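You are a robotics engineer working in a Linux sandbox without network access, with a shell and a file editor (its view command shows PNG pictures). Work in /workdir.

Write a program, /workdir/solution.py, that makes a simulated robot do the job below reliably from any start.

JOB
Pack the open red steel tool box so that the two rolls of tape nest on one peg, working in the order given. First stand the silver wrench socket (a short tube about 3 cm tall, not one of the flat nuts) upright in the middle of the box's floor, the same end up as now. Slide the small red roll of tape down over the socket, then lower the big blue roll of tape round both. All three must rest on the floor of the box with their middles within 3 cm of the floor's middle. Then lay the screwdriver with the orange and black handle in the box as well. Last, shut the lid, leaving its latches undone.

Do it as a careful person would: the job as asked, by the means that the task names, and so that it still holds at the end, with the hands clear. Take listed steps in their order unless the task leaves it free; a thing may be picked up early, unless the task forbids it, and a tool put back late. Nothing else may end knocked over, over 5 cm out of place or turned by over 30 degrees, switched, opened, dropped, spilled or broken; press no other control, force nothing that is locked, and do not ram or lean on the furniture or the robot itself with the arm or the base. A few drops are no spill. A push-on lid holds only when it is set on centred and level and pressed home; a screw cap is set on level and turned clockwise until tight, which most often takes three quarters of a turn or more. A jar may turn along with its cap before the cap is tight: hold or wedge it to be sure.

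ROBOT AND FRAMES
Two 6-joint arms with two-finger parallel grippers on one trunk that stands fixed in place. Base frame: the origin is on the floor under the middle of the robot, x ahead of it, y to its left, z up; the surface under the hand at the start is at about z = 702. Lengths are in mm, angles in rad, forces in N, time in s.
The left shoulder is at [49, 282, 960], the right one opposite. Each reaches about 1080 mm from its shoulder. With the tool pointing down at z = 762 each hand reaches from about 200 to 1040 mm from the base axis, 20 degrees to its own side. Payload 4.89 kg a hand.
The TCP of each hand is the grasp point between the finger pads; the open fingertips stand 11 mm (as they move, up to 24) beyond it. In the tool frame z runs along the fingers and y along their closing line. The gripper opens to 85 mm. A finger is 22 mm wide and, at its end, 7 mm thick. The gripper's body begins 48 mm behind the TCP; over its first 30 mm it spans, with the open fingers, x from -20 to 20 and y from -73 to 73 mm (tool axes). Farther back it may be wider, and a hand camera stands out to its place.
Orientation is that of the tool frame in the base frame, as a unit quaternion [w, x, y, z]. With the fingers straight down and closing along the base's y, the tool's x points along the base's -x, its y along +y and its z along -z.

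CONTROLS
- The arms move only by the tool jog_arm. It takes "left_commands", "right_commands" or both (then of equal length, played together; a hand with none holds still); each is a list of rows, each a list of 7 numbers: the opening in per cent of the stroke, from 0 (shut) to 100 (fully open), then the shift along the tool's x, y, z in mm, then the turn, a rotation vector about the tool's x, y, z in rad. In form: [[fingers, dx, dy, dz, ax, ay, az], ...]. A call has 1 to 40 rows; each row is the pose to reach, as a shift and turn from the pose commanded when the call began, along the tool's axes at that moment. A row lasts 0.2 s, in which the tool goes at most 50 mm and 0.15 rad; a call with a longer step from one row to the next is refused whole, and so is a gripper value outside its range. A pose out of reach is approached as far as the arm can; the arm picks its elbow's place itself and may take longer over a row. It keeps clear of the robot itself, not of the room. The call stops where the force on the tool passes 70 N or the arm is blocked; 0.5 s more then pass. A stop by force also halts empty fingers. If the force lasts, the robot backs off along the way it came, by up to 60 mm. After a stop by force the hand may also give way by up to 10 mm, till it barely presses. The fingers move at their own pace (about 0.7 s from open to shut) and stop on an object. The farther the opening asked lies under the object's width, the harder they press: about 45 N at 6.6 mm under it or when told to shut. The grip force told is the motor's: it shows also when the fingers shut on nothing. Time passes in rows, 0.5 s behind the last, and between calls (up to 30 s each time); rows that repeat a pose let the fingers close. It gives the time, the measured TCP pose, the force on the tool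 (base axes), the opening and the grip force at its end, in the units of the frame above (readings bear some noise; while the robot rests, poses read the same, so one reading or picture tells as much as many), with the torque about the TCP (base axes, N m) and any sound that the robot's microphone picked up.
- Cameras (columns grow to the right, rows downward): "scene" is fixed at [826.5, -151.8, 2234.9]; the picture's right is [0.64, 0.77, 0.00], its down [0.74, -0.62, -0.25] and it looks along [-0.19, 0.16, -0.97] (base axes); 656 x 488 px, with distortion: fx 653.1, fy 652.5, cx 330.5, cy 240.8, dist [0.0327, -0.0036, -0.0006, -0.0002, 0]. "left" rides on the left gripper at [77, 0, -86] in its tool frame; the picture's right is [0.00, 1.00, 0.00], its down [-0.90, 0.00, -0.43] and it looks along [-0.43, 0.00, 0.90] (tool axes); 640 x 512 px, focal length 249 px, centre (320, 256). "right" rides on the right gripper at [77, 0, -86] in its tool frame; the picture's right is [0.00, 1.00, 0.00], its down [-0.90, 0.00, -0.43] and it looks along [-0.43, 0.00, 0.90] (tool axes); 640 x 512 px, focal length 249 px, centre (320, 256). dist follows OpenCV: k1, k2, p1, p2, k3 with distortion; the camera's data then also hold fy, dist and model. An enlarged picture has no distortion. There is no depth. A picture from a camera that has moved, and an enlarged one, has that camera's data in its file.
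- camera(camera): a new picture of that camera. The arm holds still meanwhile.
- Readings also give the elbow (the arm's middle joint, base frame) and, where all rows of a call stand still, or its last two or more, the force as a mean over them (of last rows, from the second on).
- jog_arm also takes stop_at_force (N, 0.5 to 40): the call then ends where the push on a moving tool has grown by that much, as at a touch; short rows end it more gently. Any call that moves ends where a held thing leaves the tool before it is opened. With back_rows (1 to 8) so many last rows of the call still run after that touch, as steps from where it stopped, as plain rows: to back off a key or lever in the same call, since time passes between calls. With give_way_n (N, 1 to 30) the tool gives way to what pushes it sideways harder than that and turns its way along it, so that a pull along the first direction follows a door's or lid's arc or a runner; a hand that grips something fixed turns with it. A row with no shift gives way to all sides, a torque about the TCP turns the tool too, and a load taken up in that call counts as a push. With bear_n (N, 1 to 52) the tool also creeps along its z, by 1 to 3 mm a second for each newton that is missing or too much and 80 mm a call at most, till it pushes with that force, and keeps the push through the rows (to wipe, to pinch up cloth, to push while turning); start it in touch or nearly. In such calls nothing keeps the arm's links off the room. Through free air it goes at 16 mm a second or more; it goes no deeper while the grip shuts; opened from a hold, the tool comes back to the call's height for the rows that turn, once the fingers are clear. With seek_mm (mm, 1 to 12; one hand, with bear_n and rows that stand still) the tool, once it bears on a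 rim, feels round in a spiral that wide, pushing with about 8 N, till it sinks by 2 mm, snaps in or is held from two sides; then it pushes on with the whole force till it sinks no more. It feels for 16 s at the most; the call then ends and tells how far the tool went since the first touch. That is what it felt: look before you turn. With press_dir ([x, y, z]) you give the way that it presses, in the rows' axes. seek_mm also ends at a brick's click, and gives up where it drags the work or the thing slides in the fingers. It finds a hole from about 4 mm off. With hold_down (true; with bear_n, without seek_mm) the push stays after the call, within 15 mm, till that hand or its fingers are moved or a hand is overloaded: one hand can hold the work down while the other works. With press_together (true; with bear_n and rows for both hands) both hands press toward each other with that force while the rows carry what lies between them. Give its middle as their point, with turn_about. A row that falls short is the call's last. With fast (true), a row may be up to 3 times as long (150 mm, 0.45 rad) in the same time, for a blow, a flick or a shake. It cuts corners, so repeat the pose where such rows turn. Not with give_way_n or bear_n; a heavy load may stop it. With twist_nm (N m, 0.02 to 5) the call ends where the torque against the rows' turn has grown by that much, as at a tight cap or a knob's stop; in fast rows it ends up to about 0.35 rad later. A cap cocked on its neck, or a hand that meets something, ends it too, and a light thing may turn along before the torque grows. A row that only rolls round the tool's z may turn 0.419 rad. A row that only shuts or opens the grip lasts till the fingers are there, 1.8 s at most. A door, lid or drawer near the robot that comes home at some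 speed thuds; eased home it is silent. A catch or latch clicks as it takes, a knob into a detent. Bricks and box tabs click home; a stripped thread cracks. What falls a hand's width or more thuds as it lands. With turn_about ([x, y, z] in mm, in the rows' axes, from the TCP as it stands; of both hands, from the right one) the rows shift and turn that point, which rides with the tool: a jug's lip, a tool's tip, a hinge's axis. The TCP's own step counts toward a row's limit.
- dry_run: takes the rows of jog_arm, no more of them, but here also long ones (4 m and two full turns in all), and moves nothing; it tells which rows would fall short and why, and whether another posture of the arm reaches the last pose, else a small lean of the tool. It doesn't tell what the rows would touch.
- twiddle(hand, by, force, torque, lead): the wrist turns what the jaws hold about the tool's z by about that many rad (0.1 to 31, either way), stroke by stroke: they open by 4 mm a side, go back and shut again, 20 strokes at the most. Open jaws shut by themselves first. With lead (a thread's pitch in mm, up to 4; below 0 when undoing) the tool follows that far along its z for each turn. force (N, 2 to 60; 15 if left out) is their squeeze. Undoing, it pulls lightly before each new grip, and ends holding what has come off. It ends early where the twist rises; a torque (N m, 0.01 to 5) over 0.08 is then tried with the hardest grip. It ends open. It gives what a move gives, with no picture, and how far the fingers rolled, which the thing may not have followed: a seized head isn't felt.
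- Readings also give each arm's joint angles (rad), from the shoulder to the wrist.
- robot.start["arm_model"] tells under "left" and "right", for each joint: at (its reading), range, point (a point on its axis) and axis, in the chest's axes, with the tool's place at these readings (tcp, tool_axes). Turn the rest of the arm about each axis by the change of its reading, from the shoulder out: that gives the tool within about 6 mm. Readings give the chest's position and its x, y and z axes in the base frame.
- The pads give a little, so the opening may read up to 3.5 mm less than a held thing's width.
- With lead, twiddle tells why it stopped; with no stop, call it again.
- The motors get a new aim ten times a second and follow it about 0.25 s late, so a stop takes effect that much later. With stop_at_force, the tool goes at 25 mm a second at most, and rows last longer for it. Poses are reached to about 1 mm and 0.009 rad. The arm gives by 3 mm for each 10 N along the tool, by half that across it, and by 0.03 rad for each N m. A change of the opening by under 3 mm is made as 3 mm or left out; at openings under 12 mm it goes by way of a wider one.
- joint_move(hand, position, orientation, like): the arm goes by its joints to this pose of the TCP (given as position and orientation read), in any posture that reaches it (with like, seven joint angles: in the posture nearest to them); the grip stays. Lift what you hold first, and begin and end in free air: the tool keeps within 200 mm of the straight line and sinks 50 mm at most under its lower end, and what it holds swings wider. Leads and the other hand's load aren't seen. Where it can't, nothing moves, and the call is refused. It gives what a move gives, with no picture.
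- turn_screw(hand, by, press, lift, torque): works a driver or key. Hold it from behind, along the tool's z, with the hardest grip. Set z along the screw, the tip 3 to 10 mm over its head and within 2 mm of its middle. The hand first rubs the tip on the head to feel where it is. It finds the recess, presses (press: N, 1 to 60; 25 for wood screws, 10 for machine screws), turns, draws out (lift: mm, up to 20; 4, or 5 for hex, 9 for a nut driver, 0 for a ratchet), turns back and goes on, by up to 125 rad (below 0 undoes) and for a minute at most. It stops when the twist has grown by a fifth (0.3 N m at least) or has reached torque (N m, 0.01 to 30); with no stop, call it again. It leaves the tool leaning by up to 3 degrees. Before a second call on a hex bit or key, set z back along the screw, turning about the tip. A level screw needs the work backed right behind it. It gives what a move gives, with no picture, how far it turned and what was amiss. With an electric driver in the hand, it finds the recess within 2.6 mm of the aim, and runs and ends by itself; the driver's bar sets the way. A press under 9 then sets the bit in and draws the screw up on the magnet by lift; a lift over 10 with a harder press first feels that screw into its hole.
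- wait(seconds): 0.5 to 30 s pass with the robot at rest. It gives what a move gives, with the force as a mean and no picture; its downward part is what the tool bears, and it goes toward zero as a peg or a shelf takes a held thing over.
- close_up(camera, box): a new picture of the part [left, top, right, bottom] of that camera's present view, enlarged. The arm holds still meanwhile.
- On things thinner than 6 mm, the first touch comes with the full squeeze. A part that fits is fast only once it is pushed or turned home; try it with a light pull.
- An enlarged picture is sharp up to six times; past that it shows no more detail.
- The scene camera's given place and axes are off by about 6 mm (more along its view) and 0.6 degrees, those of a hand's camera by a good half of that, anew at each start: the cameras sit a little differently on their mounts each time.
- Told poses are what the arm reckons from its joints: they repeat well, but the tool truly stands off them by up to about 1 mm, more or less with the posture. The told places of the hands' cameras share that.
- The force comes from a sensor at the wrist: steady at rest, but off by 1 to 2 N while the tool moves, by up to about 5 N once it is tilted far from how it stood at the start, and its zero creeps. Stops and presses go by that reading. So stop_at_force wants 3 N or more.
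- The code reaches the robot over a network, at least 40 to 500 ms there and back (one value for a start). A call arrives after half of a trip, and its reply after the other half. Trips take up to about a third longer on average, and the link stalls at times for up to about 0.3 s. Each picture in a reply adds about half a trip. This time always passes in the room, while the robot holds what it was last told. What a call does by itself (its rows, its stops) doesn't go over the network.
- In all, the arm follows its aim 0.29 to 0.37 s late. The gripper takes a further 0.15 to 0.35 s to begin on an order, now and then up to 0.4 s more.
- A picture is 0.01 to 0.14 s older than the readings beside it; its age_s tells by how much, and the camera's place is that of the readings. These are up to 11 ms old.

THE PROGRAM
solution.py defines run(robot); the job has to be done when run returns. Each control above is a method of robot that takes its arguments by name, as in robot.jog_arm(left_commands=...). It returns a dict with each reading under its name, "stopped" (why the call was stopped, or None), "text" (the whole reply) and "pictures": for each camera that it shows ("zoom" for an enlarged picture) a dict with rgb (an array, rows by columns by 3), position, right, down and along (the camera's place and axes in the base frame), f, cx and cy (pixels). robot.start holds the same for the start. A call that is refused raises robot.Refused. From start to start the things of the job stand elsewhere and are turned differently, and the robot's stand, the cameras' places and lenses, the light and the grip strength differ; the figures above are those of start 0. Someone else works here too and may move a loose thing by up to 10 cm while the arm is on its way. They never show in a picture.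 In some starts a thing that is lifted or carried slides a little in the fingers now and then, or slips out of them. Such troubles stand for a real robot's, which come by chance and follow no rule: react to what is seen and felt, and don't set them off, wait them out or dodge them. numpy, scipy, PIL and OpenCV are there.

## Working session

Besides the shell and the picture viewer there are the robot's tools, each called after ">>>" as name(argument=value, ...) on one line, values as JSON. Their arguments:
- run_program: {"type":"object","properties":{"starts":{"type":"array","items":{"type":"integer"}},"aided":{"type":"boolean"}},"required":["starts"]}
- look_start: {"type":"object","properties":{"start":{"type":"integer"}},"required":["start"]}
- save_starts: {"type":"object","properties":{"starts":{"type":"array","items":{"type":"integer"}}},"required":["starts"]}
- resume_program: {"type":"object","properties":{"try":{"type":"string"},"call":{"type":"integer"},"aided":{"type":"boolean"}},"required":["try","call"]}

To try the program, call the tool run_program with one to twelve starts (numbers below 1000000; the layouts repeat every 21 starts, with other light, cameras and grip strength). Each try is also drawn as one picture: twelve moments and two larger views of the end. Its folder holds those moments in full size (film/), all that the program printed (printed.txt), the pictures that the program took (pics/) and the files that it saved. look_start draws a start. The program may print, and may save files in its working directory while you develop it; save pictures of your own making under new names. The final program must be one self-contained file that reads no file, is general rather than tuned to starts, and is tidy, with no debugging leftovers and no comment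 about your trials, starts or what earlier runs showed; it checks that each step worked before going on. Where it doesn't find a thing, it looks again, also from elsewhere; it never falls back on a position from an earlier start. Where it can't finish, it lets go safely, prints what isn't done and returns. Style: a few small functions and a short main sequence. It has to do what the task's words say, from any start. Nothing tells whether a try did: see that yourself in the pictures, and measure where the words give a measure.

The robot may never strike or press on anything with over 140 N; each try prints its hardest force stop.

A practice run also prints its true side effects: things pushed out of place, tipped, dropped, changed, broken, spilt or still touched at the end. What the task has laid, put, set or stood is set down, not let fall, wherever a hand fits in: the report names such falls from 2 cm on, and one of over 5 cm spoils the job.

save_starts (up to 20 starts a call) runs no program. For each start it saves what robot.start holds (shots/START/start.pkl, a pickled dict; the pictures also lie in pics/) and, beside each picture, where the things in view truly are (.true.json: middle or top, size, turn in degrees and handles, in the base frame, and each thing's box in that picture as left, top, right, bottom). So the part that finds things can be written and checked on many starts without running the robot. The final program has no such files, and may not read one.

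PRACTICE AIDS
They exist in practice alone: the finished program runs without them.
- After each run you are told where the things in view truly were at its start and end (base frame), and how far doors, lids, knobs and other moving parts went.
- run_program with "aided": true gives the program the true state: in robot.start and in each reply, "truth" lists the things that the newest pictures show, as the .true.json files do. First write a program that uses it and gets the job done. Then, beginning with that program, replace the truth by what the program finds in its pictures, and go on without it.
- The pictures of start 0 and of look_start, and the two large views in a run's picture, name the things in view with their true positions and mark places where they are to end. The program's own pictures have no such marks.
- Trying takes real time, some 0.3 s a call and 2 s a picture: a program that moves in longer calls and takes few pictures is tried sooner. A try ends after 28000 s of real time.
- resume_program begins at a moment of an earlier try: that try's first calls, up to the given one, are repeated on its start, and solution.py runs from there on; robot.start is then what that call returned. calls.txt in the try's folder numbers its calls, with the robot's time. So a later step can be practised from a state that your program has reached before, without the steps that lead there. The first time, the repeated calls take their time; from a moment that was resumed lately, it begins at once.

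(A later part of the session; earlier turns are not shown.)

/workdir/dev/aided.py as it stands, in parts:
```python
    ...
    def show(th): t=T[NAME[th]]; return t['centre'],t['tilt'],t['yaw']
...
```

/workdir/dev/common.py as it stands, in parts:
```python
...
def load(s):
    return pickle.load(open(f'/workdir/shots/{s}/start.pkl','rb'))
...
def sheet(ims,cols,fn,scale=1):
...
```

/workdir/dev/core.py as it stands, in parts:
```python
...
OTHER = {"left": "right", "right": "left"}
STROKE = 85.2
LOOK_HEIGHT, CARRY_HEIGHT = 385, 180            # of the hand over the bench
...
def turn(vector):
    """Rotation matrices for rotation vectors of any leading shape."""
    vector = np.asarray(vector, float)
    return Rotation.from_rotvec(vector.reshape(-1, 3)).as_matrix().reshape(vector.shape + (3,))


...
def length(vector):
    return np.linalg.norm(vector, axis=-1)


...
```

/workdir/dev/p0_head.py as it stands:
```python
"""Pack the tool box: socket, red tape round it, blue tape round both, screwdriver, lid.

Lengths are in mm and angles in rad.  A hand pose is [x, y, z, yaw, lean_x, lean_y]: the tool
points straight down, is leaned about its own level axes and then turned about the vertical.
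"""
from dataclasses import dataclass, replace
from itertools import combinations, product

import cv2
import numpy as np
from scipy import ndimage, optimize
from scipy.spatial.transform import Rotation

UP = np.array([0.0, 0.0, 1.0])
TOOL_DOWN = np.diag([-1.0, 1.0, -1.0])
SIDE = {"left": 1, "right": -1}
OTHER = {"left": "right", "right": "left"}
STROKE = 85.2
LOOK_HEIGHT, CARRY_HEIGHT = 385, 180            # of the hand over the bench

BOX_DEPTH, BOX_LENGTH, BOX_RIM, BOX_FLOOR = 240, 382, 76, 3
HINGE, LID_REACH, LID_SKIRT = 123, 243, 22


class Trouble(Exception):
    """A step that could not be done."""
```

```bash
cd /workdir; cat dev/base.py | head -60; cat runs/010_start5/out.txt; python -c "
import pickle
L=pickle.load(open('runs/010_start5/log.pkl','rb'))
for e in L: print(e['tag'],e['hand'],e['P']['rgb'].shape,round(e['P']['f']),e['pose'].round(2))
print(L[0]['P'].keys()); print({k:v for k,v in L[0]['P'].items() if k!='rgb'}); print({k:v for k,v in L[1]['P'].items() if k!='rgb'})
for k,v in L[-1]['truth'].items(): print(k,v)
"
```

```text
import numpy as np, cv2, pickle
from scipy.spatial.transform import Rotation as Rot
def quat(q): return Rot.from_quat([q[1],q[2],q[3],q[0]]).as_matrix()
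def rv(v): return Rot.from_rotvec(v).as_matrix()
DOWN=np.diag([-1.,1,-1])
class B:
    def __init__(s,robot):
        s.r=robot; s.last=robot.start; s.grip={h:robot.start[h+'_finger_gap']/0.852 for h in('left','right')}; s.log=[]
    def pose(s,h): return np.array(s.last[h+'_position']),quat(s.last[h+'_orientation'])
    def go(s,h,poses,grip=None,step=40,turn=0.12,**kw):
        if grip is not None: s.grip[h]=grip
        p0,R0=s.pose(h); rows=[]; pa,Ra=p0,R0
        for p,R in poses:
            p=np.array(p,float); w=Rot.from_matrix(Ra.T@R).as_rotvec()
            n=max(1,int(np.ceil(max(np.linalg.norm(p-pa)/step,np.linalg.norm(w)/turn))))
            for k in range(1,n+1): rows.append((pa+(p-pa)*k/n,Ra@rv(w*k/n)))
            pa,Ra=p,R
        while rows:
            p0,R0=s.pose(h)
            cmd=[[float(min(100,s.grip[h])),*map(float,R0.T@(p-p0)),*map(float,Rot.from_matrix(R0.T@R).as_rotvec())] for p,R in rows[:20]]
            rows=rows[20:]
            s.last=s.r.jog_arm(**{h+'_commands':cmd},**kw)
            if s.last['stopped']: print('STOP',s.last['stopped']); break
        return s.last
    def move(s,h,p,R,**kw): return s.go(h,[(p,R)],**kw)
    def pic(s,c,box=None):
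        r=s.r.camera(camera=c) if box is None else s.r.close_up(camera=c,box=box)
        s.log.append(r); return r
    def save(s,fn='log.pkl'): pickle.dump(s.log,open(fn,'wb'))
def proj(P,X):
    d=np.asarray(X,float)-P['position']; z=d@P['along']
    return np.stack([P['cx']+P['f']*(d@P['right'])/z,P['cy']+P['f']*(d@P['down'])/z],-1)
socket left lean 0 0 room 92 31 ([430.0, 9.0, 716.0], 0, -143.0) t 64.3
  gap 20.8 38.0 ([430.0, 9.0, 716.0], 0, -149.0) [ 0.4  0.1 -0.3]
  inhand (array([ 0., -0., 17.]), 0, 20.8)
  inhand (array([ 0.,  1., 16.]), 0, 20.8)
  inhand (array([ 1.,  0., 16.]), 0, 20.8)
  set True stopped in row 12 (left hand): the force on the tool changed by as much as was asked; the commanded pose now lies on the row's line, as far along as the tool got [ 0.   0.2 -0.2] [0.2, 0.0, 0.3]
  open 34.8
  placed ([789.0, 140.0, 719.0], 0, -134.0) aim [ 7.89e+02  1.39e+02  7.05e+02 -3.00e-01]
red tape left lean 0 0 room 45 31 ([354.0, -213.0, 711.0], 0, 42.0) t 129.9
  gap 60.8 37.6 ([354.0, -213.0, 712.0], 0, 42.0) [-0.4 -0.2  0.4]
  inhand (array([-0.,  1., 13.]), 0, 60.8)
  inhand (array([-0.,  0., 13.]), 0, 60.8)
  inhand (array([-0.,  0., 14.]), 1, 60.8)
  set True stopped in row 10 (left hand): the force on the tool changed by as much as was asked; the commanded pose now lies on the row's line, as far along as the tool got [-0.5  0.2  0.5] [0.3, 0.4, 0.4]
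  open 74.5
  placed ([788.0, 139.0, 714.0], 0, 87.0) aim [ 7.89e+02  1.39e+02  7.05e+02 -3.00e-01]
blue tape right lean 0 3.141592653589793 room 92 30 ([703.0, -344.0, 714.0], 0, 158.0) t 194.5
  gap 18.8 38.2 ([703.0, -345.0, 715.0], 0, 158.0) [-0.1 -0.1 -0.2]
  inhand (array([-0., 46., 24.]), 0, 18.8)
  inhand (array([-0., 46., 24.]), 0, 18.8)
  inhand (array([-0., 46., 24.]), 0, 18.8)
  set True stopped in row 12 (right hand): the force on the tool changed by as much as was asked; the commanded pose now lies on the row's line, as far along as the tool got [-0.3 -0.1 -0.2] [0.1, 0.3, 0.9]
  open 24.8
  placed ([789.0, 131.0, 717.0], 0, 173.0) aim [789.  139.  705.   -3.1]
screwdriver left lean 0 3.141592653589793 room 90 16 ([522.0, -76.0, 717.0], 0, 66.0) t 266.9
  gap 33.2 37.1 ([522.0, -76.0, 717.0], 1, 66.0) [-0.1  0.3 -0. ]
  inhand (array([52.,  0., 12.]), 1, 33.2)
  inhand (array([52.,  0., 11.]), 1, 33.2)
  inhand (array([51.,  1., 12.]), 1, 33.2)
  set True stopped in row 11 (left hand): the force on the tool changed by as much as was asked; the commanded pose now lies on the row's line, as far along as the tool got [ 0.2 -0.3 -0. ] [-0.8, 0.4, 0.7]
  open 47.2
  placed ([789.0, 47.0, 720.0], 0, 159.0) aim [837.2  28.2 705.    2.8]
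lid right (-205, -191, 0) 1.0 -0.2 0
False
False
6.7 [1.0, -5.3, -0.6]
[] [1.8, -1.2, 4.5]
-0.0
scene left (488, 656, 3) 653 [ 440.1  680.2 1200.2    0.     0.     0. ]
calib left (512, 640, 3) 249 [ 5.1960e+02  1.1990e+02  1.1072e+03 -2.1000e+00  0.0000e+00  3.0000e-01]
calib left (512, 640, 3) 249 [ 6.1990e+02  2.8080e+02  1.1069e+03  1.0000e-02  1.0000e-02 -2.5000e-01]
calib left (512, 640, 3) 249 [ 4.6980e+02  3.2040e+02  1.1365e+03 -0.0000e+00  3.5000e-01 -0.0000e+00]
calib left (512, 640, 3) 249 [5.1960e+02 1.3960e+02 1.1083e+03 2.1000e+00 0.0000e+00 3.1000e-01]
calib left (512, 640, 3) 249 [ 6.0060e+02  1.0050e+02  1.1059e+03  7.0000e-01 -3.0000e-01 -0.0000e+00]
box left (512, 640, 3) 395 [ 788.8   139.3  1087.8     2.16   -0.     -0.  ]
box left (512, 640, 3) 395 [ 7.8890e+02  1.3880e+02  1.0869e+03  5.9000e-01 -0.0000e+00 -0.0000e+00]
box left (512, 640, 3) 395 [ 7.8930e+02  1.3910e+02  1.0873e+03 -9.8000e-01 -0.0000e+00  0.0000e+00]
box left (512, 640, 3) 395 [ 7.8930e+02  1.3890e+02  1.0872e+03 -2.5500e+00 -1.0000e-02  0.0000e+00]
calib right (512, 640, 3) 249 [ 5.2020e+02 -2.8010e+02  1.1072e+03 -2.1000e+00 -0.0000e+00  3.0000e-01]
calib right (512, 640, 3) 249 [ 6.2110e+02 -1.2080e+02  1.1073e+03 -0.0000e+00  0.0000e+00 -2.5000e-01]
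calib right (512, 640, 3) 249 [ 4.6970e+02 -8.0600e+01  1.1369e+03 -0.0000e+00  3.5000e-01 -0.0000e+00]
calib right (512, 640, 3) 249 [ 5.2030e+02 -2.5930e+02  1.1063e+03  2.1000e+00  0.0000e+00  3.0000e-01]
calib right (512, 640, 3) 249 [ 6.0000e+02 -2.9920e+02  1.1079e+03  7.0000e-01 -3.0000e-01  0.0000e+00]
scene left (488, 656, 3) 653 [ 439.3  680.2 1197.1    0.    -0.    -0. ]
look socket left (512, 640, 3) 596 [ 428.      9.   1088.4     1.76    0.      0.  ]
look socket left (512, 640, 3) 593 [4.3040e+02 9.3000e+00 1.0874e+03 2.0000e-01 0.0000e+00 0.0000e+00]
look socket left (512, 640, 3) 590 [ 430.6     9.   1087.1    -1.38   -0.     -0.  ]
look socket left (512, 640, 3) 593 [ 429.8     8.6  1087.2    -2.95    0.     -0.  ]
hover socket left (512, 640, 3) 249 [ 4.306e+02  9.600e+00  8.814e+02 -5.200e-01  0.000e+00 -0.000e+00]
pre socket left (512, 640, 3) 249 [ 4.300e+02  9.800e+00  7.881e+02 -5.300e-01  0.000e+00 -0.000e+00]
gripped socket left (512, 640, 3) 249 [ 4.304e+02  9.100e+00  7.325e+02 -5.300e-01 -0.000e+00  0.000e+00]
lifted socket left (512, 640, 3) 249 [ 4.300e+02  9.400e+00  8.823e+02 -5.300e-01 -0.000e+00  0.000e+00]
held socket left (512, 640, 3) 249 [ 7.887e+02  1.387e+02  7.814e+02 -2.600e-01 -0.000e+00  0.000e+00]
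placed socket left (512, 640, 3) 249 [ 7.887e+02  1.390e+02  7.750e+02 -2.600e-01 -0.000e+00  0.000e+00]
check socket left (512, 640, 3) 1029 [ 789.2   138.5  1086.8    -2.55    0.      0.  ]
check socket left (512, 640, 3) 1029 [ 7.8920e+02  1.3860e+02  1.0869e+03 -9.9000e-01 -0.0000e+00  0.0000e+00]
check socket left (512, 640, 3) 1029 [7.891e+02 1.394e+02 1.087e+03 5.900e-01 0.000e+00 0.000e+00]
check socket left (512, 640, 3) 1029 [ 788.9   139.4  1087.2     2.16   -0.      0.  ]
scene left (488, 656, 3) 653 [ 788.9   139.4  1087.2     2.16   -0.      0.  ]
look red tape left (512, 640, 3) 588 [ 355.2  -214.6  1086.8     1.42   -0.     -0.  ]
look red tape left (512, 640, 3) 590 [ 3.543e+02 -2.131e+02  1.087e+03 -1.600e-01 -0.000e+00  0.000e+00]
look red tape left (512, 640, 3) 590 [ 3.544e+02 -2.133e+02  1.087e+03 -1.720e+00 -1.000e-02  0.000e+00]
look red tape left (512, 640, 3) 590 [ 354.1  -213.   1087.     -3.31    0.      0.  ]
hover red tape left (512, 640, 3) 249 [ 353.9  -213.    882.3    -1.04    0.      0.  ]
pre red tape left (512, 640, 3) 249 [ 3.539e+02 -2.127e+02  7.788e+02 -1.050e+00  0.000e+00 -1.000e-02]
gripped red tape left (512, 640, 3) 249 [ 3.536e+02 -2.132e+02  7.246e+02 -1.050e+00 -1.000e-02  0.000e+00]
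lifted red tape left (512, 640, 3) 249 [ 3.528e+02 -2.138e+02  8.818e+02 -1.050e+00 -1.000e-02  0.000e+00]
held red tape left (512, 640, 3) 249 [ 7.894e+02  1.387e+02  7.725e+02 -2.600e-01  0.000e+00 -0.000e+00]
placed red tape left (512, 640, 3) 249 [ 7.890e+02  1.393e+02  7.675e+02 -2.600e-01  1.000e-02  0.000e+00]
check red tape left (512, 640, 3) 1029 [ 788.6   139.1  1087.4    -2.56    0.     -0.  ]
check red tape left (512, 640, 3) 1029 [ 7.8860e+02  1.3900e+02  1.0869e+03 -9.8000e-01  1.0000e-02  0.0000e+00]
check red tape left (512, 640, 3) 1029 [7.8900e+02 1.3870e+02 1.0863e+03 5.9000e-01 0.0000e+00 0.0000e+00]
check red tape left (512, 640, 3) 1037 [ 789.5   139.2  1087.1     2.16    0.      0.  ]
scene left (488, 656, 3) 653 [ 789.5   139.2  1087.1     2.16    0.      0.  ]
look blue tape right (512, 640, 3) 590 [ 703.   -343.7  1087.2     2.26   -0.     -0.  ]
look blue tape right (512, 640, 3) 590 [ 7.0350e+02 -3.4370e+02  1.0876e+03  7.0000e-01 -0.0000e+00 -0.0000e+00]
look blue tape right (512, 640, 3) 590 [ 7.0290e+02 -3.4410e+02  1.0867e+03 -8.8000e-01 -0.0000e+00  0.0000e+00]
look blue tape right (512, 640, 3) 588 [ 702.2  -344.7  1086.7    -2.44    0.     -0.  ]
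hover blue tape right (512, 640, 3) 249 [ 6.911e+02 -3.896e+02  8.822e+02 -2.700e-01  0.000e+00  0.000e+00]
pre blue tape right (512, 640, 3) 249 [ 6.901e+02 -3.892e+02  7.940e+02 -2.600e-01 -0.000e+00 -0.000e+00]
gripped blue tape right (512, 640, 3) 249 [ 6.907e+02 -3.895e+02  7.387e+02 -2.600e-01 -0.000e+00 -0.000e+00]
lifted blue tape right (512, 640, 3) 249 [ 6.910e+02 -3.901e+02  8.821e+02 -2.600e-01 -0.000e+00 -0.000e+00]
held blue tape right (512, 640, 3) 249 [789.7  91.2 787.4   0.   -0.    0. ]
placed blue tape right (512, 640, 3) 249 [788.4  84.7 781.2   0.   -0.   -0. ]
check blue tape right (512, 640, 3) 880 [ 702.4    72.7  1086.4    -1.87    0.     -0.  ]
check blue tape right (512, 640, 3) 1181 [ 7.0280e+02  7.3000e+01  1.0869e+03 -3.0000e-01  0.0000e+00 -0.0000e+00]
check blue tape right (512, 640, 3) 1238 [ 703.4    73.3  1087.3     1.28    0.      0.  ]
check blue tape right (512, 640, 3) 924 [ 702.8    72.7  1087.      2.84    0.      0.  ]
scene left (488, 656, 3) 653 [ 4.3810e+02  6.7920e+02  1.1986e+03 -0.0000e+00  0.0000e+00 -1.0000e-02]
look screwdriver left (512, 640, 3) 582 [ 5.0140e+02 -1.2390e+02  1.0866e+03  1.6600e+00  1.0000e-02 -0.0000e+00]
look screwdriver left (512, 640, 3) 582 [ 5.0130e+02 -1.2320e+02  1.0867e+03  9.0000e-02 -0.0000e+00 -0.0000e+00]
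look screwdriver left (512, 640, 3) 585 [ 500.8  -123.3  1087.6    -1.48    0.      0.  ]
look screwdriver left (512, 640, 3) 582 [ 500.6  -123.7  1086.6    -3.05   -0.      0.  ]
hover screwdriver left (512, 640, 3) 249 [ 5.012e+02 -1.238e+02  8.820e+02 -1.990e+00  0.000e+00 -1.000e-02]
pre screwdriver left (512, 640, 3) 249 [ 5.006e+02 -1.230e+02  7.841e+02 -1.990e+00 -0.000e+00  1.000e-02]
gripped screwdriver left (512, 640, 3) 249 [ 5.007e+02 -1.232e+02  7.291e+02 -1.990e+00  0.000e+00 -1.000e-02]
lifted screwdriver left (512, 640, 3) 249 [ 5.006e+02 -1.235e+02  8.816e+02 -1.990e+00 -0.000e+00 -1.000e-02]
held screwdriver left (512, 640, 3) 249 [ 8.375e+02  2.810e+01  7.772e+02 -3.700e-01  0.000e+00 -0.000e+00]
placed screwdriver left (512, 640, 3) 249 [ 8.372e+02  2.810e+01  7.721e+02 -3.700e-01  0.000e+00  0.000e+00]
check screwdriver left (512, 640, 3) 552 [ 7.8900e+02  1.3860e+02  1.0874e+03 -2.5500e+00 -1.0000e-02  0.0000e+00]
check screwdriver left (512, 640, 3) 550 [ 7.8860e+02  1.3850e+02  1.0871e+03 -9.8000e-01  0.0000e+00 -0.0000e+00]
check screwdriver left (512, 640, 3) 552 [ 7.8890e+02  1.3950e+02  1.0865e+03  6.0000e-01 -0.0000e+00  0.0000e+00]
check screwdriver left (512, 640, 3) 552 [ 789.1   139.   1086.6     2.16   -0.      0.  ]
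lid right (488, 656, 3) 653 [ 7.162e+02 -3.580e+01  8.204e+02 -6.200e-01  8.200e-01  9.000e-02]
lid right (488, 656, 3) 653 [ 6.989e+02 -6.120e+01  8.598e+02 -6.200e-01  8.200e-01  9.000e-02]
shut right (512, 640, 3) 426 [ 702.3    73.4  1086.5    -1.86    0.     -0.  ]
shut right (512, 640, 3) 408 [ 7.0230e+02  7.3400e+01  1.0871e+03 -3.0000e-01 -0.0000e+00 -0.0000e+00]
shut right (512, 640, 3) 428 [ 702.9    72.8  1086.9     1.27    0.     -0.  ]
shut right (512, 640, 3) 439 [ 703.     72.9  1086.9     2.85    0.     -0.  ]
dict_keys(['position', 'right', 'down', 'along', 'f', 'cx', 'cy', 'fy', 'dist', 'model', 'age_s', 'rgb'])
{'position': array([ 820.4, -218.6, 2210.3]), 'right': array([0.8313, 0.5559, 0.    ]), 'down': array([ 0.5475, -0.8188, -0.1728]), 'along': array([-0.096 ,  0.1436, -0.985 ]), 'f': 653.1, 'cx': 330.5, 'cy': 240.8, 'fy': 652.5, 'dist': array([ 0.0327, -0.0036, -0.0006, -0.0002,  0.    ]), 'model': 'radial', 'age_s': 0.099}
{'position': array([ 544.4,  161.3, 1212.4]), 'right': array([ 0.8609, -0.5088,  0.0017]), 'down': array([-0.5037, -0.8517,  0.145 ]), 'along': array([-0.0723, -0.1256, -0.9895]), 'f': 249.1, 'cx': 320.0, 'cy': 256.0, 'age_s': 0.043}
socket {'name': 'socket', 'centre': [788.0, 139.0, 719.0], 'size': [24.0, 21.0, 28.0], 'yaw': -134.0, 'tilt': 0, 'foot_top_z': [705.0, 733.0]}
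red tool box {'name': 'red tool box', 'top': [789.0, 139.0, 705.0], 'size': [361.0, 219.0], 'yaw': -91.0}
insulating tape {'name': 'insulating tape', 'centre': [788.0, 138.0, 714.0], 'size': [62.0, 62.0, 19.0], 'yaw': 87.0, 'tilt': 0, 'foot_top_z': [705.0, 724.0]}
masking tape {'name': 'masking tape', 'centre': [789.0, 131.0, 717.0], 'size': [112.0, 112.0, 25.0], 'yaw': 173.0, 'tilt': 0, 'foot_top_z': [705.0, 730.0]}
cross screwdriver {'name': 'cross screwdriver', 'centre': [789.0, 47.0, 720.0], 'size': [204.0, 34.0, 31.0], 'yaw': 159.0, 'tilt': 0, 'foot_top_z': [705.0, 736.0], 'handles': [[842.0, 26.0, 720.0]]}
tool box lid {'name': 'tool box lid', 'centre': [788.0, 139.0, 799.0], 'handles': [[788.0, 117.0, 828.0]], 'moves': 'turns', 'axis': [0.02, 1.0, 0.0], 'pivot': [912.0, 137.0, 778.0], 'now': -0.0, 'shut_open': [0.0, 100.0]}
crimper anvil {'name': 'crimper anvil', 'centre': [624.0, 226.0, 819.0], 'moves': 'slides', 'axis': [0.0, 0.0, -1.0], 'now': -0.0, 'shut_open': [0.0, 11.0]}
left tool box latch {'name': 'left tool box latch', 'centre': [648.0, 282.0, 754.0], 'handles': [[627.0, 283.0, 767.0]], 'moves': 'turns', 'axis': [-0.02, -1.0, 0.0], 'pivot': [666.0, 282.0, 746.0], 'now': 55.4, 'shut_open': [0.0, 60.0]}
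rubber mallet {'name': 'rubber mallet', 'centre': [494.0, 197.0, 732.0], 'size': [336.0, 94.0, 63.0], 'yaw': -127.0, 'tilt': 18, 'foot_top_z': [669.0, 794.0]}
corner bead crimper {'name': 'corner bead crimper', 'centre': [604.0, 366.0, 746.0], 'size': [345.0, 58.0, 88.0], 'yaw': -84.0, 'tilt': 0, 'foot_top_z': [702.0, 790.0]}
crimper jaws {'name': 'crimper jaws', 'centre': [588.0, 222.0, 728.0], 'moves': 'turns', 'axis': [0.11, -0.99, 0.0], 'pivot': [604.0, 223.0, 782.0], 'now': -0.0, 'shut_open': [0.0, 6.0]}
spark plugs carton {'name': 'spark plugs carton', 'centre': [665.0, -175.0, 729.0], 'size': [130.0, 90.0, 55.0], 'yaw': -99.0, 'tilt': 0, 'foot_top_z': [702.0, 757.0]}
blue brake pad box lid {'name': 'blue brake pad box lid', 'centre': [683.0, 487.0, 756.0], 'handles': [[637.0, 482.0, 727.0]], 'moves': 'turns', 'axis': [-0.1, 0.99, 0.0], 'pivot': [767.0, 496.0, 766.0], 'now': -0.0, 'shut_open': [0.0, 150.0]}
fuel bottle cap {'name': 'fuel bottle cap', 'centre': [700.0, -750.0, 886.0], 'size': [38.0, 38.0, 20.0], 'yaw': -90.0, 'tilt': 0, 'foot_top_z': [876.0, 896.0]}
right tool box latch {'name': 'right tool box latch', 'centre': [642.0, 2.0, 752.0], 'handles': [[619.0, 3.0, 764.0]], 'moves': 'turns', 'axis': [-0.02, -1.0, 0.0], 'pivot': [660.0, 2.0, 746.0], 'now': 60.0, 'shut_open': [0.0, 60.0]}
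blue brake pad box {'name': 'blue brake pad box', 'centre': [706.0, 489.0, 732.0], 'size': [210.0, 124.0, 61.0], 'yaw': -84.0, 'tilt': 0, 'foot_top_z': [702.0, 763.0]}
white hub carton right flap {'name': 'white hub carton right flap', 'centre': [1066.0, 373.0, 827.0], 'handles': [[1066.0, 372.0, 794.0]], 'moves': 'turns', 'axis': [1.0, -0.01, 0.0], 'pivot': [1066.0, 378.0, 869.0], 'now': 175.0, 'shut_open': [-90.0, 176.0]}
wrapped lamp shade {'name': 'wrapped lamp shade', 'centre': [1135.0, -22.0, 782.0], 'size': [156.0, 152.0, 152.0], 'yaw': -50.0, 'tilt': 0, 'foot_top_z': [706.0, 858.0]}
green brake pad box lid {'name': 'green brake pad box lid', 'centre': [846.0, 492.0, 763.0], 'handles': [[794.0, 494.0, 731.0]], 'moves': 'turns', 'axis': [0.0, 1.0, 0.0], 'pivot': [952.0, 493.0, 776.0], 'now': -0.0, 'shut_open': [0.0, 150.0]}
rubber stamp {'name': 'rubber stamp', 'centre': [920.0, -240.0, 741.0], 'size': [62.0, 32.0, 78.0], 'yaw': -80.0, 'tilt': 0, 'foot_top_z': [702.0, 780.0], 'handles': [[920.0, -240.0, 763.0]]}
ink pad {'name': 'ink pad', 'centre': [960.0, -380.0, 710.0], 'size': [110.0, 144.0, 16.0], 'yaw': -90.0, 'tilt': 0, 'foot_top_z': [702.0, 718.0]}
index card {'name': 'index card', 'centre': [1020.0, -550.0, 703.0], 'size': [127.0, 76.0, 2.0], 'yaw': -95.0, 'tilt': 0, 'foot_top_z': [702.0, 704.0]}
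fuel bottle {'name': 'fuel bottle', 'centre': [700.0, -750.0, 797.0], 'size': [72.0, 71.0, 190.0], 'yaw': -90.0, 'tilt': 0, 'foot_top_z': [702.0, 892.0]}
marker pen {'name': 'marker pen', 'centre': [1080.0, -250.0, 711.0], 'size': [135.0, 20.0, 18.0], 'yaw': -70.0, 'tilt': 0, 'foot_top_z': [702.0, 720.0]}
```

View /workdir/start0/pics/000_scene.png

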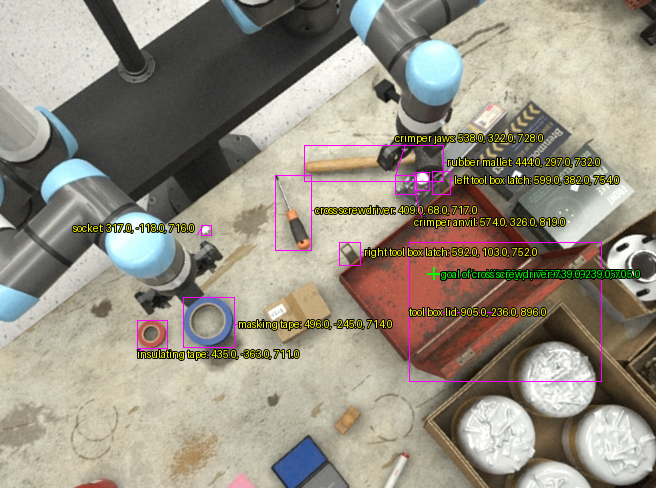

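```bash
cd /workdir/dev; cat > logs.py <<'E'
import pickle,glob,numpy as np
RUNS={0:'009_start0',**{s:f'010_start{s}' for s in (2,5,6,8,10,13,14,16)}}
_c={}
def log(s):
    if s not in _c: _c[s]=pickle.load(open(f'/workdir/runs/{RUNS.get(s,s)}/log.pkl','rb'))
    return _c[s]
def tags(s,tag,hand=None): return [e for e in log(s) if e['tag']==tag and hand in (None,e['hand'])]
E
python -c "
from logs import *; from common import *
sheet([tags(s,'scene')[0]['P']['rgb'] for s in RUNS],3,'a.png',0.9)
sheet([e['P']['rgb'] for s in (0,10,16) for e in tags(s,'box')],4,'b.png',0.75)
"
```

```text
(no output)
```

View /workdir/dev/a.png

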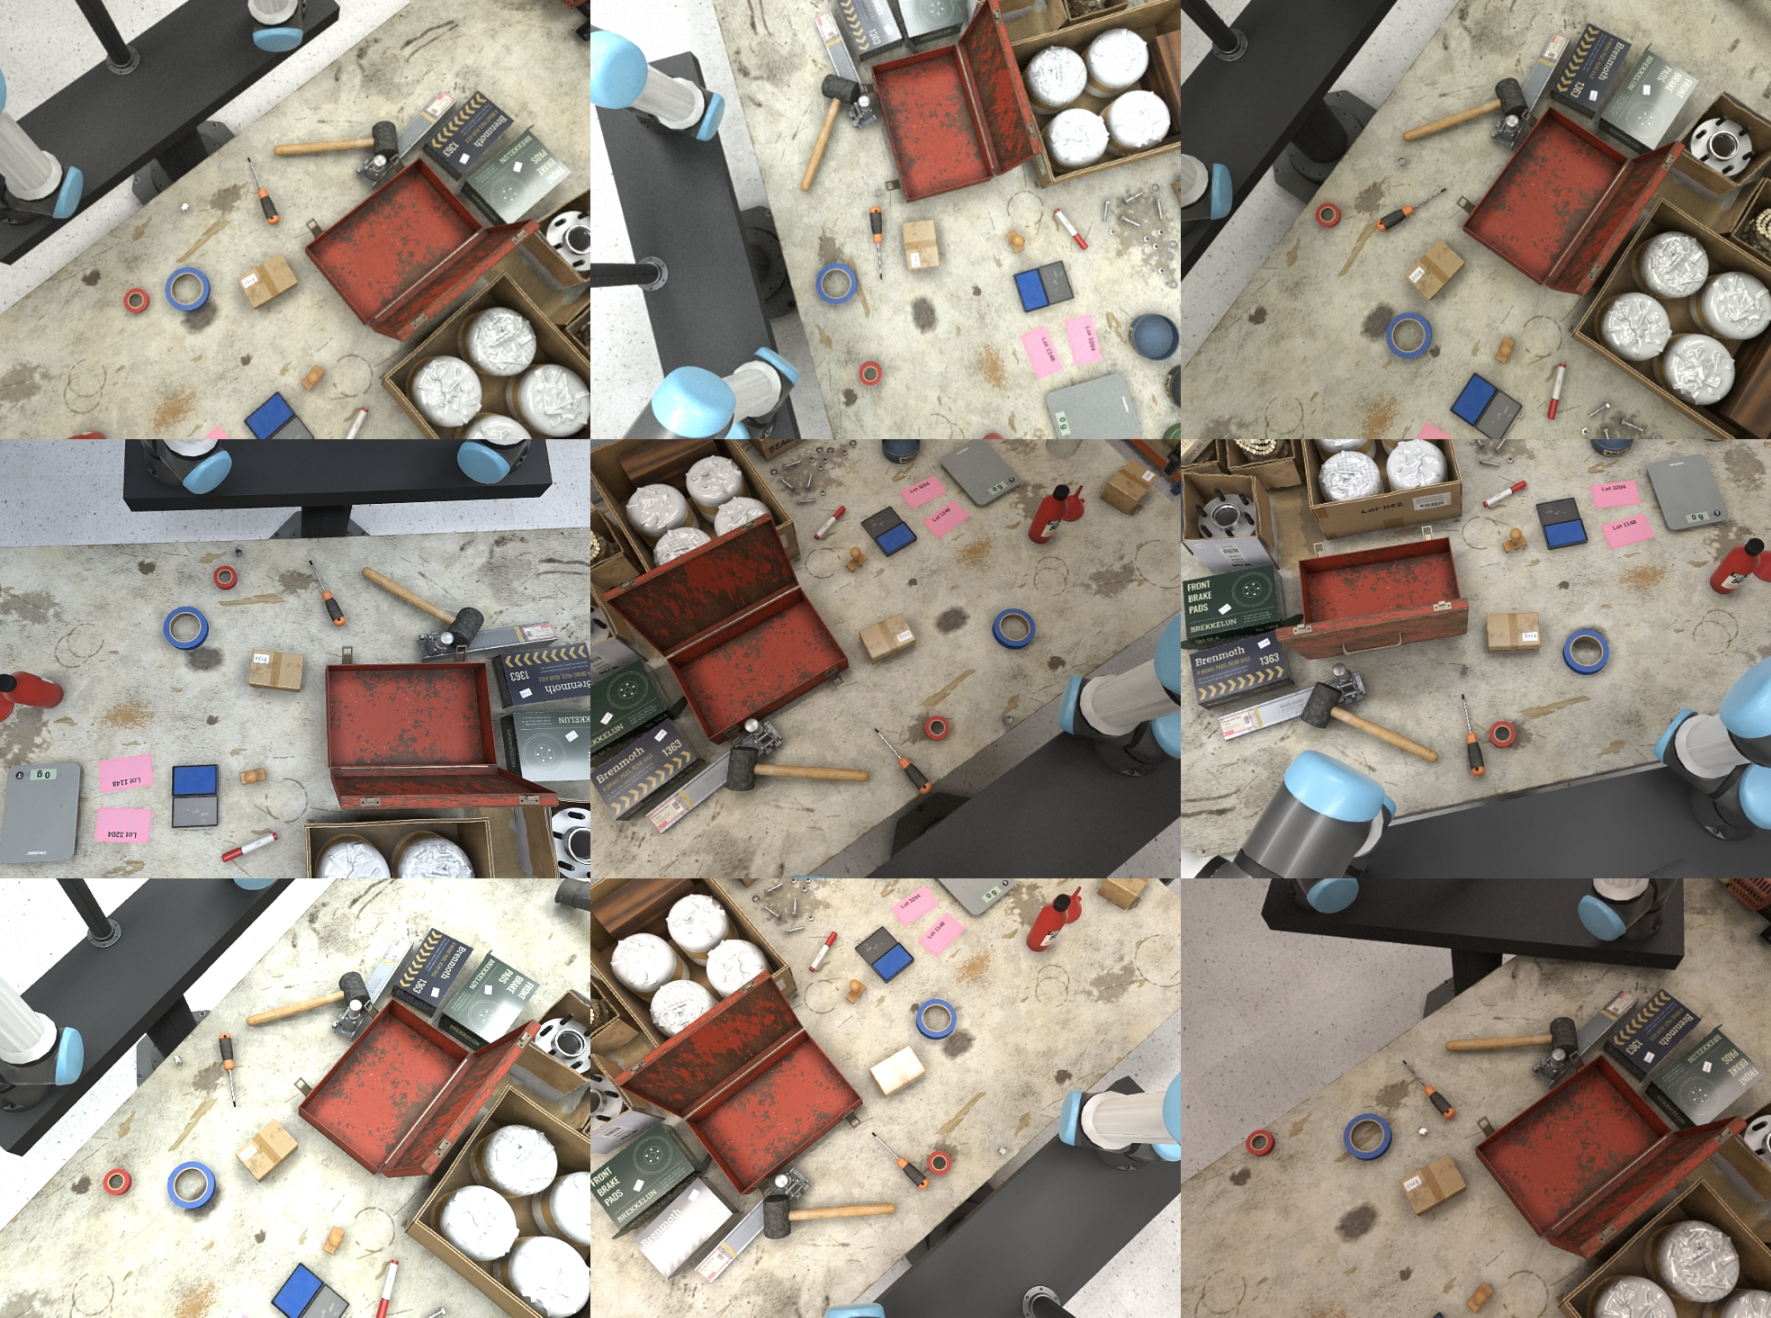

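View /workdir/dev/b.png

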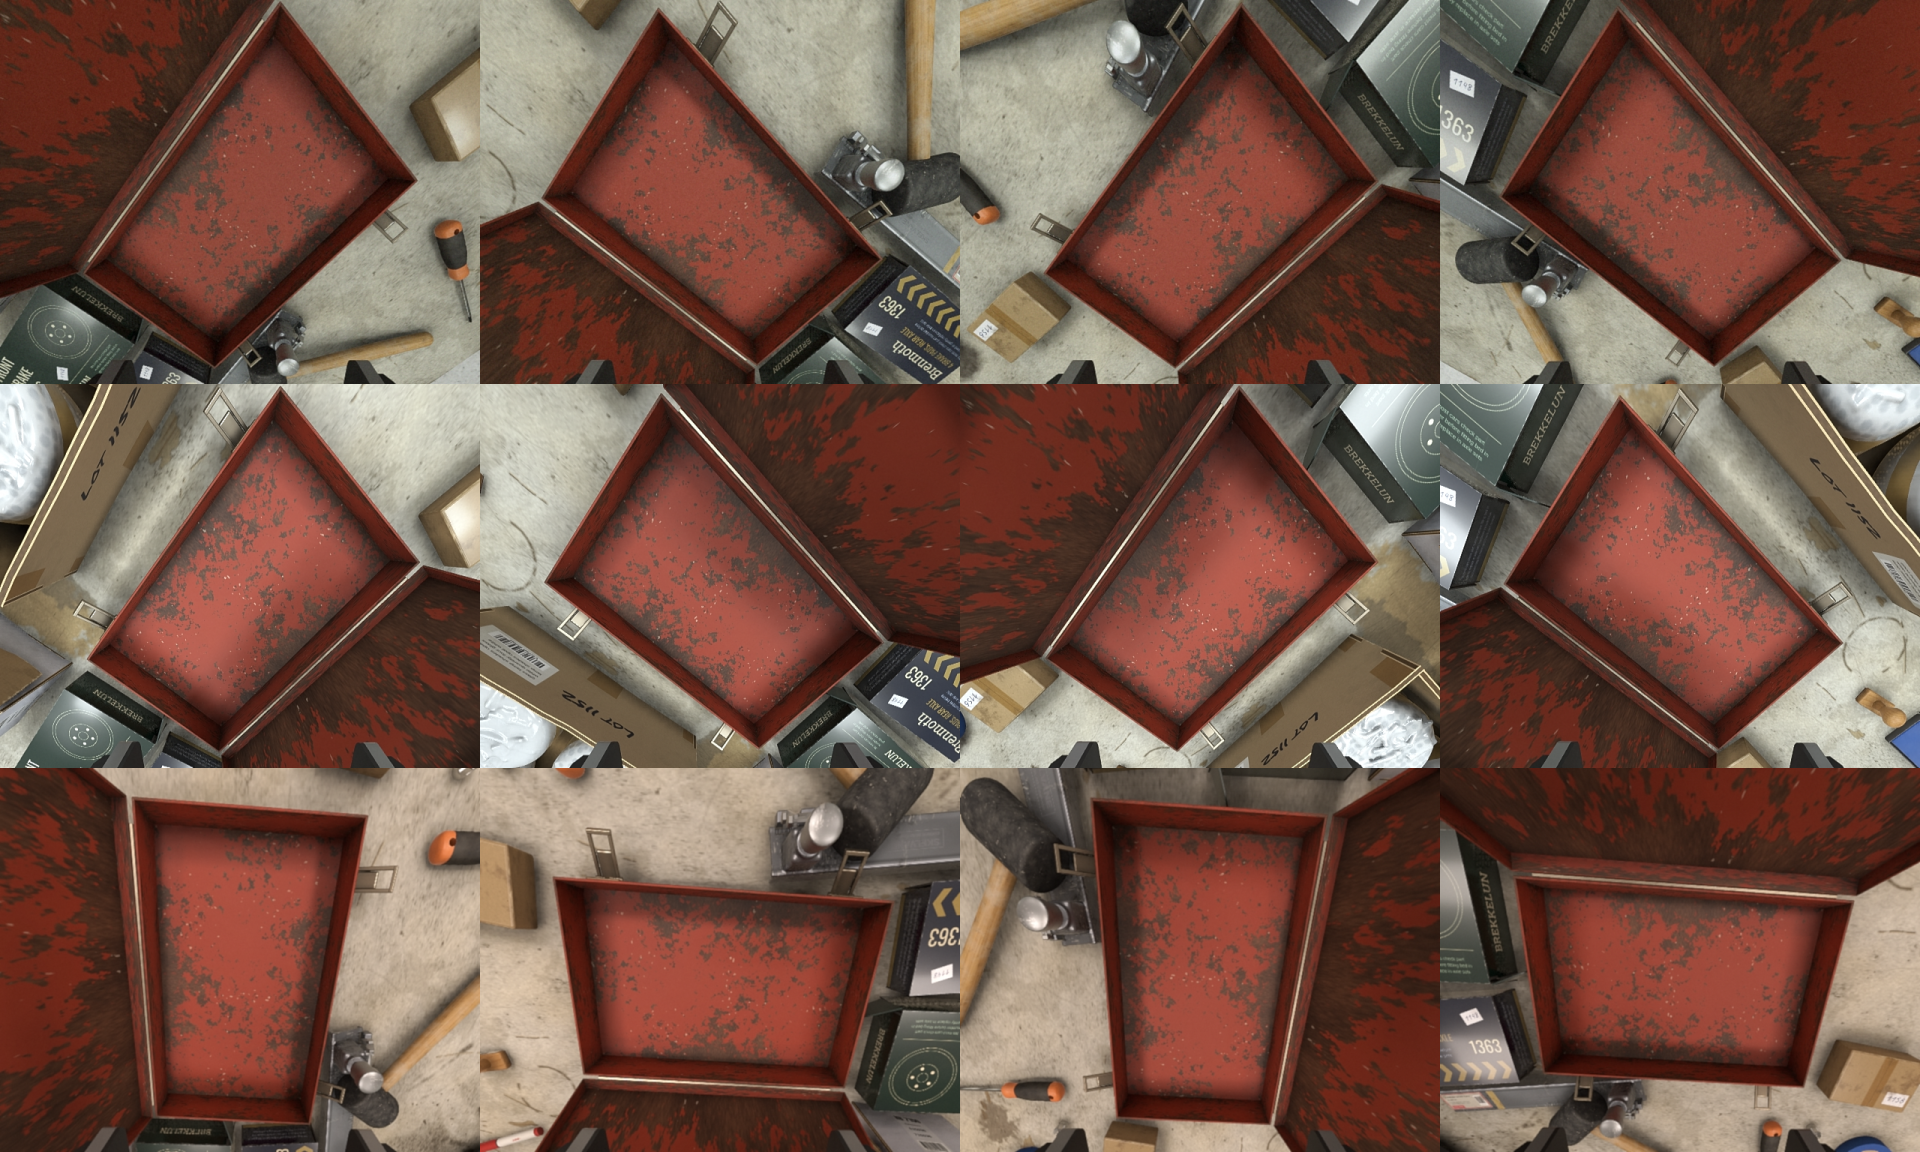

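```bash
cd /workdir/dev; cat > p4_view.py <<'E'
# ---------------------------------------------------------------- pictures

@dataclass(eq=False)
class View:
    """A picture with its camera; the columns of axes are its right, down and along."""
    rgb: np.ndarray
    position: np.ndarray
    axes: np.ndarray
    lens: np.ndarray
    radial: tuple = (0, 0)

    @classmethod
    def of(cls, picture):
        axes = np.column_stack([picture[key] for key in ("right", "down", "along")])
        lens = [picture["f"], picture.get("fy", picture["f"]), picture["cx"], picture["cy"]]
        return cls(picture["rgb"], np.array(picture["position"]), axes, np.array(lens),
                   tuple(picture.get("dist", (0, 0))[:2]))

    def corrected(self, mount):
        """The view from a camera that is shifted and turned on its mount."""
        return replace(self, position=self.position + self.axes @ mount[:3],
                       axes=self.axes @ turn(mount[3:6]))

    def project(self, points):
        local = (points - self.position) @ self.axes
        flat = local[..., :2] / np.maximum(local[..., 2:], 1e-3)
        square = np.minimum((flat ** 2).sum(-1, keepdims=True), 2)
        flat = flat * (1 + self.radial[0] * square + self.radial[1] * square ** 2)
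        return flat * self.lens[:2] + self.lens[2:] - PIXEL_MIDDLE

    def ground(self, pixels, z):
        """The points at the height z that these pixels show."""
        flat = (pixels + PIXEL_MIDDLE - self.lens[2:]) / self.lens[:2]
        flat = flat / (1 + self.radial[0] * (flat ** 2).sum(-1, keepdims=True))
        rays = flat @ self.axes[:, :2].T + self.axes[:, 2]
        return self.position + rays * (z - self.position[2]) / rays[..., 2:]

    def sample(self, points, image=None):
        """The image's values at points (at least two leading axes); NaN outside the picture."""
        image = np.float32(self.rgb if image is None else image)
        pixels = np.float32(self.project(points))
        values = cv2.remap(image, pixels.reshape(-1, pixels.shape[-2], 2), None, cv2.INTER_LINEAR,
                           borderValue=[np.nan] * 4)
        return values.reshape(pixels.shape[:-1] + image.shape[2:])


def level_grid(middle, reach, cell):
    """Points of a level square round the middle, indexed by x and then by y."""
    steps = cell * np.arange(-round(reach / cell), round(reach / cell) + 1)
    return middle + np.stack(np.meshgrid(steps, steps, [0], indexing="ij"), -1)[:, :, 0]


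def bench_features(view, z):
    """Pixels and descriptors of marks, found in the view as the bench looks from above."""
    middle = view.ground(np.array(view.rgb.shape[1::-1]) / 2, z)
    cell = 0.8 * length(middle - view.position) / view.lens[0]
    grid = level_grid(middle, 300 * cell, cell)
    grey = view.sample(grid).mean(-1)
    seen = np.uint8(ndimage.binary_erosion(np.isfinite(grey), iterations=8))
    grey = cv2.createCLAHE(3).apply(np.uint8(np.nan_to_num(grey, nan=128)))
    marks, descriptors = cv2.SIFT_create(2500, contrastThreshold=0.02).detectAndCompute(grey, seen)
    cells = np.array([mark.pt[::-1] for mark in marks]).reshape(-1, 2) - 0.25
    places = grid[0, 0] + np.column_stack([cells * cell, np.zeros(len(cells))])
    return places, descriptors


def matched_pixels(views, z, within):
    """For each two views, the pixels that show the same marks of the bench."""
    features, pairs = [bench_features(view, z) for view in views], []
    for i, j in combinations(range(len(views)), 2):
        (a, looks_a), (b, looks_b) = features[i], features[j]
        if min(len(a), len(b)) < 2:
            continue
        best = [(m.queryIdx, m.trainIdx) for m, n in cv2.BFMatcher().knnMatch(looks_a, looks_b, 2)
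                if m.distance < 0.8 * n.distance and length(a[m.queryIdx] - b[m.trainIdx]) < within]
        p, q = np.array(best, int).reshape(-1, 2).T
        pairs.append((i, j, views[i].project(a[p]), views[j].project(b[q])))
    return pairs


def calibrate(views, bench):
    """The camera's error on its mount and the bench's height that make the views agree."""
    pairs = matched_pixels(views, bench, 30)
    spread = np.array([3, 3, 3, 0.006, 0.006, 0.006, 3])

    def misfit(unknown):
        moved, z = [view.corrected(unknown) for view in views], bench + unknown[6]
        gaps = [moved[i].ground(p, z) - moved[j].ground(q, z) for i, j, p, q in pairs]
        return np.r_[np.vstack(gaps)[:, :2].ravel(), unknown / spread]

    unknown = np.zeros(7)
    for scale in (4, 1.5, 0.7):
        unknown = optimize.least_squares(misfit, unknown, loss="cauchy", f_scale=scale,
                                         x_scale=spread).x
    return unknown[:6], bench + unknown[6], misfit(unknown)[:-7].reshape(-1,2)


E
cat > mk.sh <<'E'
cd /workdir/dev; cat p[0-8]_*.py > core.py
E
sed -i 's/^STROKE = 85.2/STROKE = 85.2\nPIXEL_MIDDLE = 0.5/' p0_head.py; sh mk.sh
cat > t_cal.py <<'E'
import time,core
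from logs import *; from core import *
np.set_printoptions(precision=2,suppress=True,linewidth=200)
for s in RUNS:
  for h in ('left','right'):
    t=time.time(); V=[View.of(e['P']) for e in tags(s,'calib',h)]
    m,z,r=calibrate(V,702.); d=length(r)
    print(s,h,m[:3],np.degrees(m[3:]),round(z,1),len(d),(d<1.5).sum(),np.median(d).round(2),round(time.time()-t,1))
E
python t_cal.py
```

```text
0 left [-0.34 -1.73 -0.96] [-0.01  0.15 -0.03] 702.4 1832 1292 0.89 1.1
0 right [ 0.59 -1.2   1.69] [0.26 0.43 0.22] 700.5 4825 4268 0.54 1.0
2 left [ 4.71 -0.32 -4.95] [-0.03  0.29  0.4 ] 700.9 2780 2252 0.62 1.1
2 right [-2.7  -1.83 -3.92] [-0.06 -0.11  0.27] 702.2 3304 2769 0.63 1.0
5 left [-0.48  2.09  1.54] [ 0.02 -0.02 -0.22] 701.1 3573 2910 0.55 1.0
5 right [-0.12  0.75  5.52] [-0.19 -0.23  0.19] 703.6 4287 3828 0.44 1.0
6 left [-0.   -1.73 -3.2 ] [ 0.    0.19 -0.34] 702.5 2514 1954 0.76 1.0
6 right [-1.6  -0.99  7.98] [-0.32 -0.27 -0.25] 702.6 4722 4085 0.64 1.0
8 left [ 1.11 -1.43  2.62] [-0.11  0.17 -0.44] 704.8 2638 2093 0.63 1.0
8 right [ 0.35 -0.28 -2.37] [ 0.22 -0.13  0.08] 701.3 4313 3662 0.6 1.0
10 left [-2.9  -0.35 -1.12] [ 0.19  0.22 -0.38] 704.2 1923 1627 0.53 0.9
10 right [-2.75 -3.36 -1.69] [ 0.17 -0.07 -0.03] 699.9 3603 2955 0.65 0.9
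13 left [ 2.05  0.05 -5.28] [ 0.18  0.39 -0.17] 704.4 2713 2084 0.75 1.0
13 right [ 1.71  0.98 -0.62] [0.02 0.25 0.06] 701.8 3185 2803 0.54 0.9
14 left [2.12 3.12 4.39] [0.15 0.06 0.04] 705.1 3068 2366 0.73 1.0
14 right [  2.7   -0.93 -14.29] [0.33 0.06 0.11] 703.4 3645 3097 0.52 1.0
16 left [ 1.64 -0.69  4.03] [ 0.02  0.17 -0.51] 703.0 3398 2716 0.7 1.0
16 right [-1.75 -0.85 -0.71] [-0.15 -0.46  0.13] 702.6 2648 2093 0.78 1.0
```

```bash
cd /workdir/dev; cat > t_cal2.py <<'E'
import time,core,pickle
from logs import *; from core import *
np.set_printoptions(precision=2,suppress=True,linewidth=200)
def adjust(views, bench, pairs, sp_view=(.6,.6,.6,.001,.001,.001), sp_b=1e-3, w=40):
    n=len(views)
    spread=np.r_[2.5,2.5,5,.006,.006,.006,sp_b,np.tile(sp_view,n)]
    def gaps(u):
        u=u*spread
        mv=[v.corrected(u[:6]+u[7+6*k:13+6*k]) for k,v in enumerate(views)]; z=bench+u[6]
        return np.vstack([mv[i].ground(p,z)-mv[j].ground(q,z) for i,j,p,q in pairs])[:,:2]
    u=np.zeros(len(spread))
    for sc in (6,3,1.5,1,.7,.5,.5):
        g=gaps(u); J=np.stack([(gaps(u+1e-2*e)-g)/1e-2 for e in np.eye(len(u))],-1)
        W=1/(1+(length(g)/sc)**2)**2/sc**2*.25
        A=np.einsum('n,nij,nik->jk',W,J,J)+np.eye(len(u)); b=np.einsum('n,nij,ni->j',W,J,g)+u
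        u=u-np.linalg.solve(A,b)
    return u*spread,gaps(u)
if __name__=='__main__':
  M={}
  for s in RUNS:
    for h in ('left','right'):
      V=[View.of(e['P']) for e in tags(s,'calib',h)]; pairs=matched_pixels(V,702.,30)
      u,r=adjust(V,702.,pairs); d=length(r); u2,_=adjust(V,702.,pairs,sp_b=5)
      print(s,h,u[:3],np.degrees(u[3:6]),np.median(d).round(2),'view rms',u[7:].reshape(-1,6).std(0)*[1,1,1,57,57,57],'free bench',u2[6].round(1),u2[:3])
      M[s,h]=u[:6]
  pickle.dump(M,open('mounts.pkl','wb'))
E
python t_cal2.py
```

```text
0 left [-0.24 -1.9  -0.81] [-0.02  0.14 -0.02] 0.84 view rms [0.11 0.08 0.17 0.01 0.01 0.01] free bench 1.8 [-0.33 -1.59 -1.47]
0 right [ 0.67 -0.97  1.4 ] [0.25 0.41 0.22] 0.49 view rms [0.11 0.09 0.14 0.01 0.02 0.01] free bench 1.5 [ 0.59 -0.71  0.83]
2 left [ 4.47 -0.15 -5.  ] [-0.01  0.32  0.33] 0.52 view rms [0.35 0.14 0.17 0.02 0.02 0.02] free bench 2.5 [ 4.33  0.27 -5.92]
2 right [-2.71 -2.03 -3.56] [-0.07 -0.1   0.24] 0.56 view rms [0.08 0.05 0.12 0.02 0.01 0.02] free bench 1.5 [-2.78 -1.77 -4.12]
5 left [-0.13  1.99  1.76] [ 0.02 -0.06 -0.23] 0.49 view rms [0.16 0.09 0.13 0.01 0.02 0.02] free bench 1.6 [-0.21  2.26  1.15]
5 right [-0.06  0.33  6.33] [-0.2  -0.24  0.19] 0.42 view rms [0.09 0.05 0.09 0.01 0.01 0.01] free bench 2.4 [-0.17  0.74  5.39]
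6 left [ 0.17 -1.84 -2.72] [ 0.    0.16 -0.29] 0.57 view rms [0.22 0.17 0.33 0.02 0.01 0.02] free bench 1.2 [ 0.1  -1.63 -3.17]
6 right [-1.51 -1.06  8.11] [-0.32 -0.27 -0.22] 0.52 view rms [0.15 0.11 0.12 0.01 0.01 0.01] free bench 1.9 [-1.59 -0.72  7.34]
8 left [ 1.36 -1.94  3.76] [-0.11  0.15 -0.38] 0.54 view rms [0.22 0.18 0.14 0.02 0.02 0.01] free bench 3.8 [ 1.17 -1.31  2.4 ]
8 right [ 0.46 -0.13 -2.28] [ 0.22 -0.15  0.1 ] 0.58 view rms [0.11 0.07 0.1  0.01 0.01 0.01] free bench 0.5 [ 0.43 -0.04 -2.47]
10 left [-2.71 -0.63 -0.27] [ 0.2   0.21 -0.35] 0.5 view rms [0.25 0.16 0.18 0.01 0.01 0.01] free bench 3.2 [-2.84 -0.11 -1.38]
10 right [-2.86 -2.81 -2.29] [ 0.18 -0.05 -0.02] 0.62 view rms [0.08 0.14 0.09 0.01 0.01 0.01] free bench 0.4 [-2.88 -2.73 -2.44]
13 left [ 2.58 -0.67 -3.95] [ 0.15  0.33 -0.11] 0.59 view rms [0.17 0.14 0.35 0.02 0.02 0.02] free bench 1.7 [ 2.49 -0.39 -4.55]
13 right [ 1.74  0.81 -0.79] [-0.01  0.24  0.08] 0.46 view rms [0.13 0.14 0.26 0.01 0.02 0.01] free bench 0.2 [ 1.73  0.84 -0.85]
14 left [2.17 2.66 5.74] [0.17 0.06 0.06] 0.64 view rms [0.37 0.15 0.24 0.03 0.02 0.01] free bench 4.2 [1.95 3.33 4.1 ]
14 right [  2.59  -1.26 -12.78] [0.34 0.06 0.12] 0.48 view rms [0.17 0.09 0.16 0.01 0.01 0.01] free bench 0.9 [  2.55  -1.11 -13.11]
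16 left [ 1.5  -0.86  4.58] [ 0.04  0.18 -0.53] 0.62 view rms [0.12 0.2  0.2  0.02 0.03 0.03] free bench 3.3 [ 1.32 -0.28  3.31]
16 right [-2.17 -0.93 -0.35] [-0.15 -0.42  0.13] 0.65 view rms [0.07 0.1  0.24 0.02 0.01 0.01] free bench 1.3 [-2.23 -0.69 -0.84]
```

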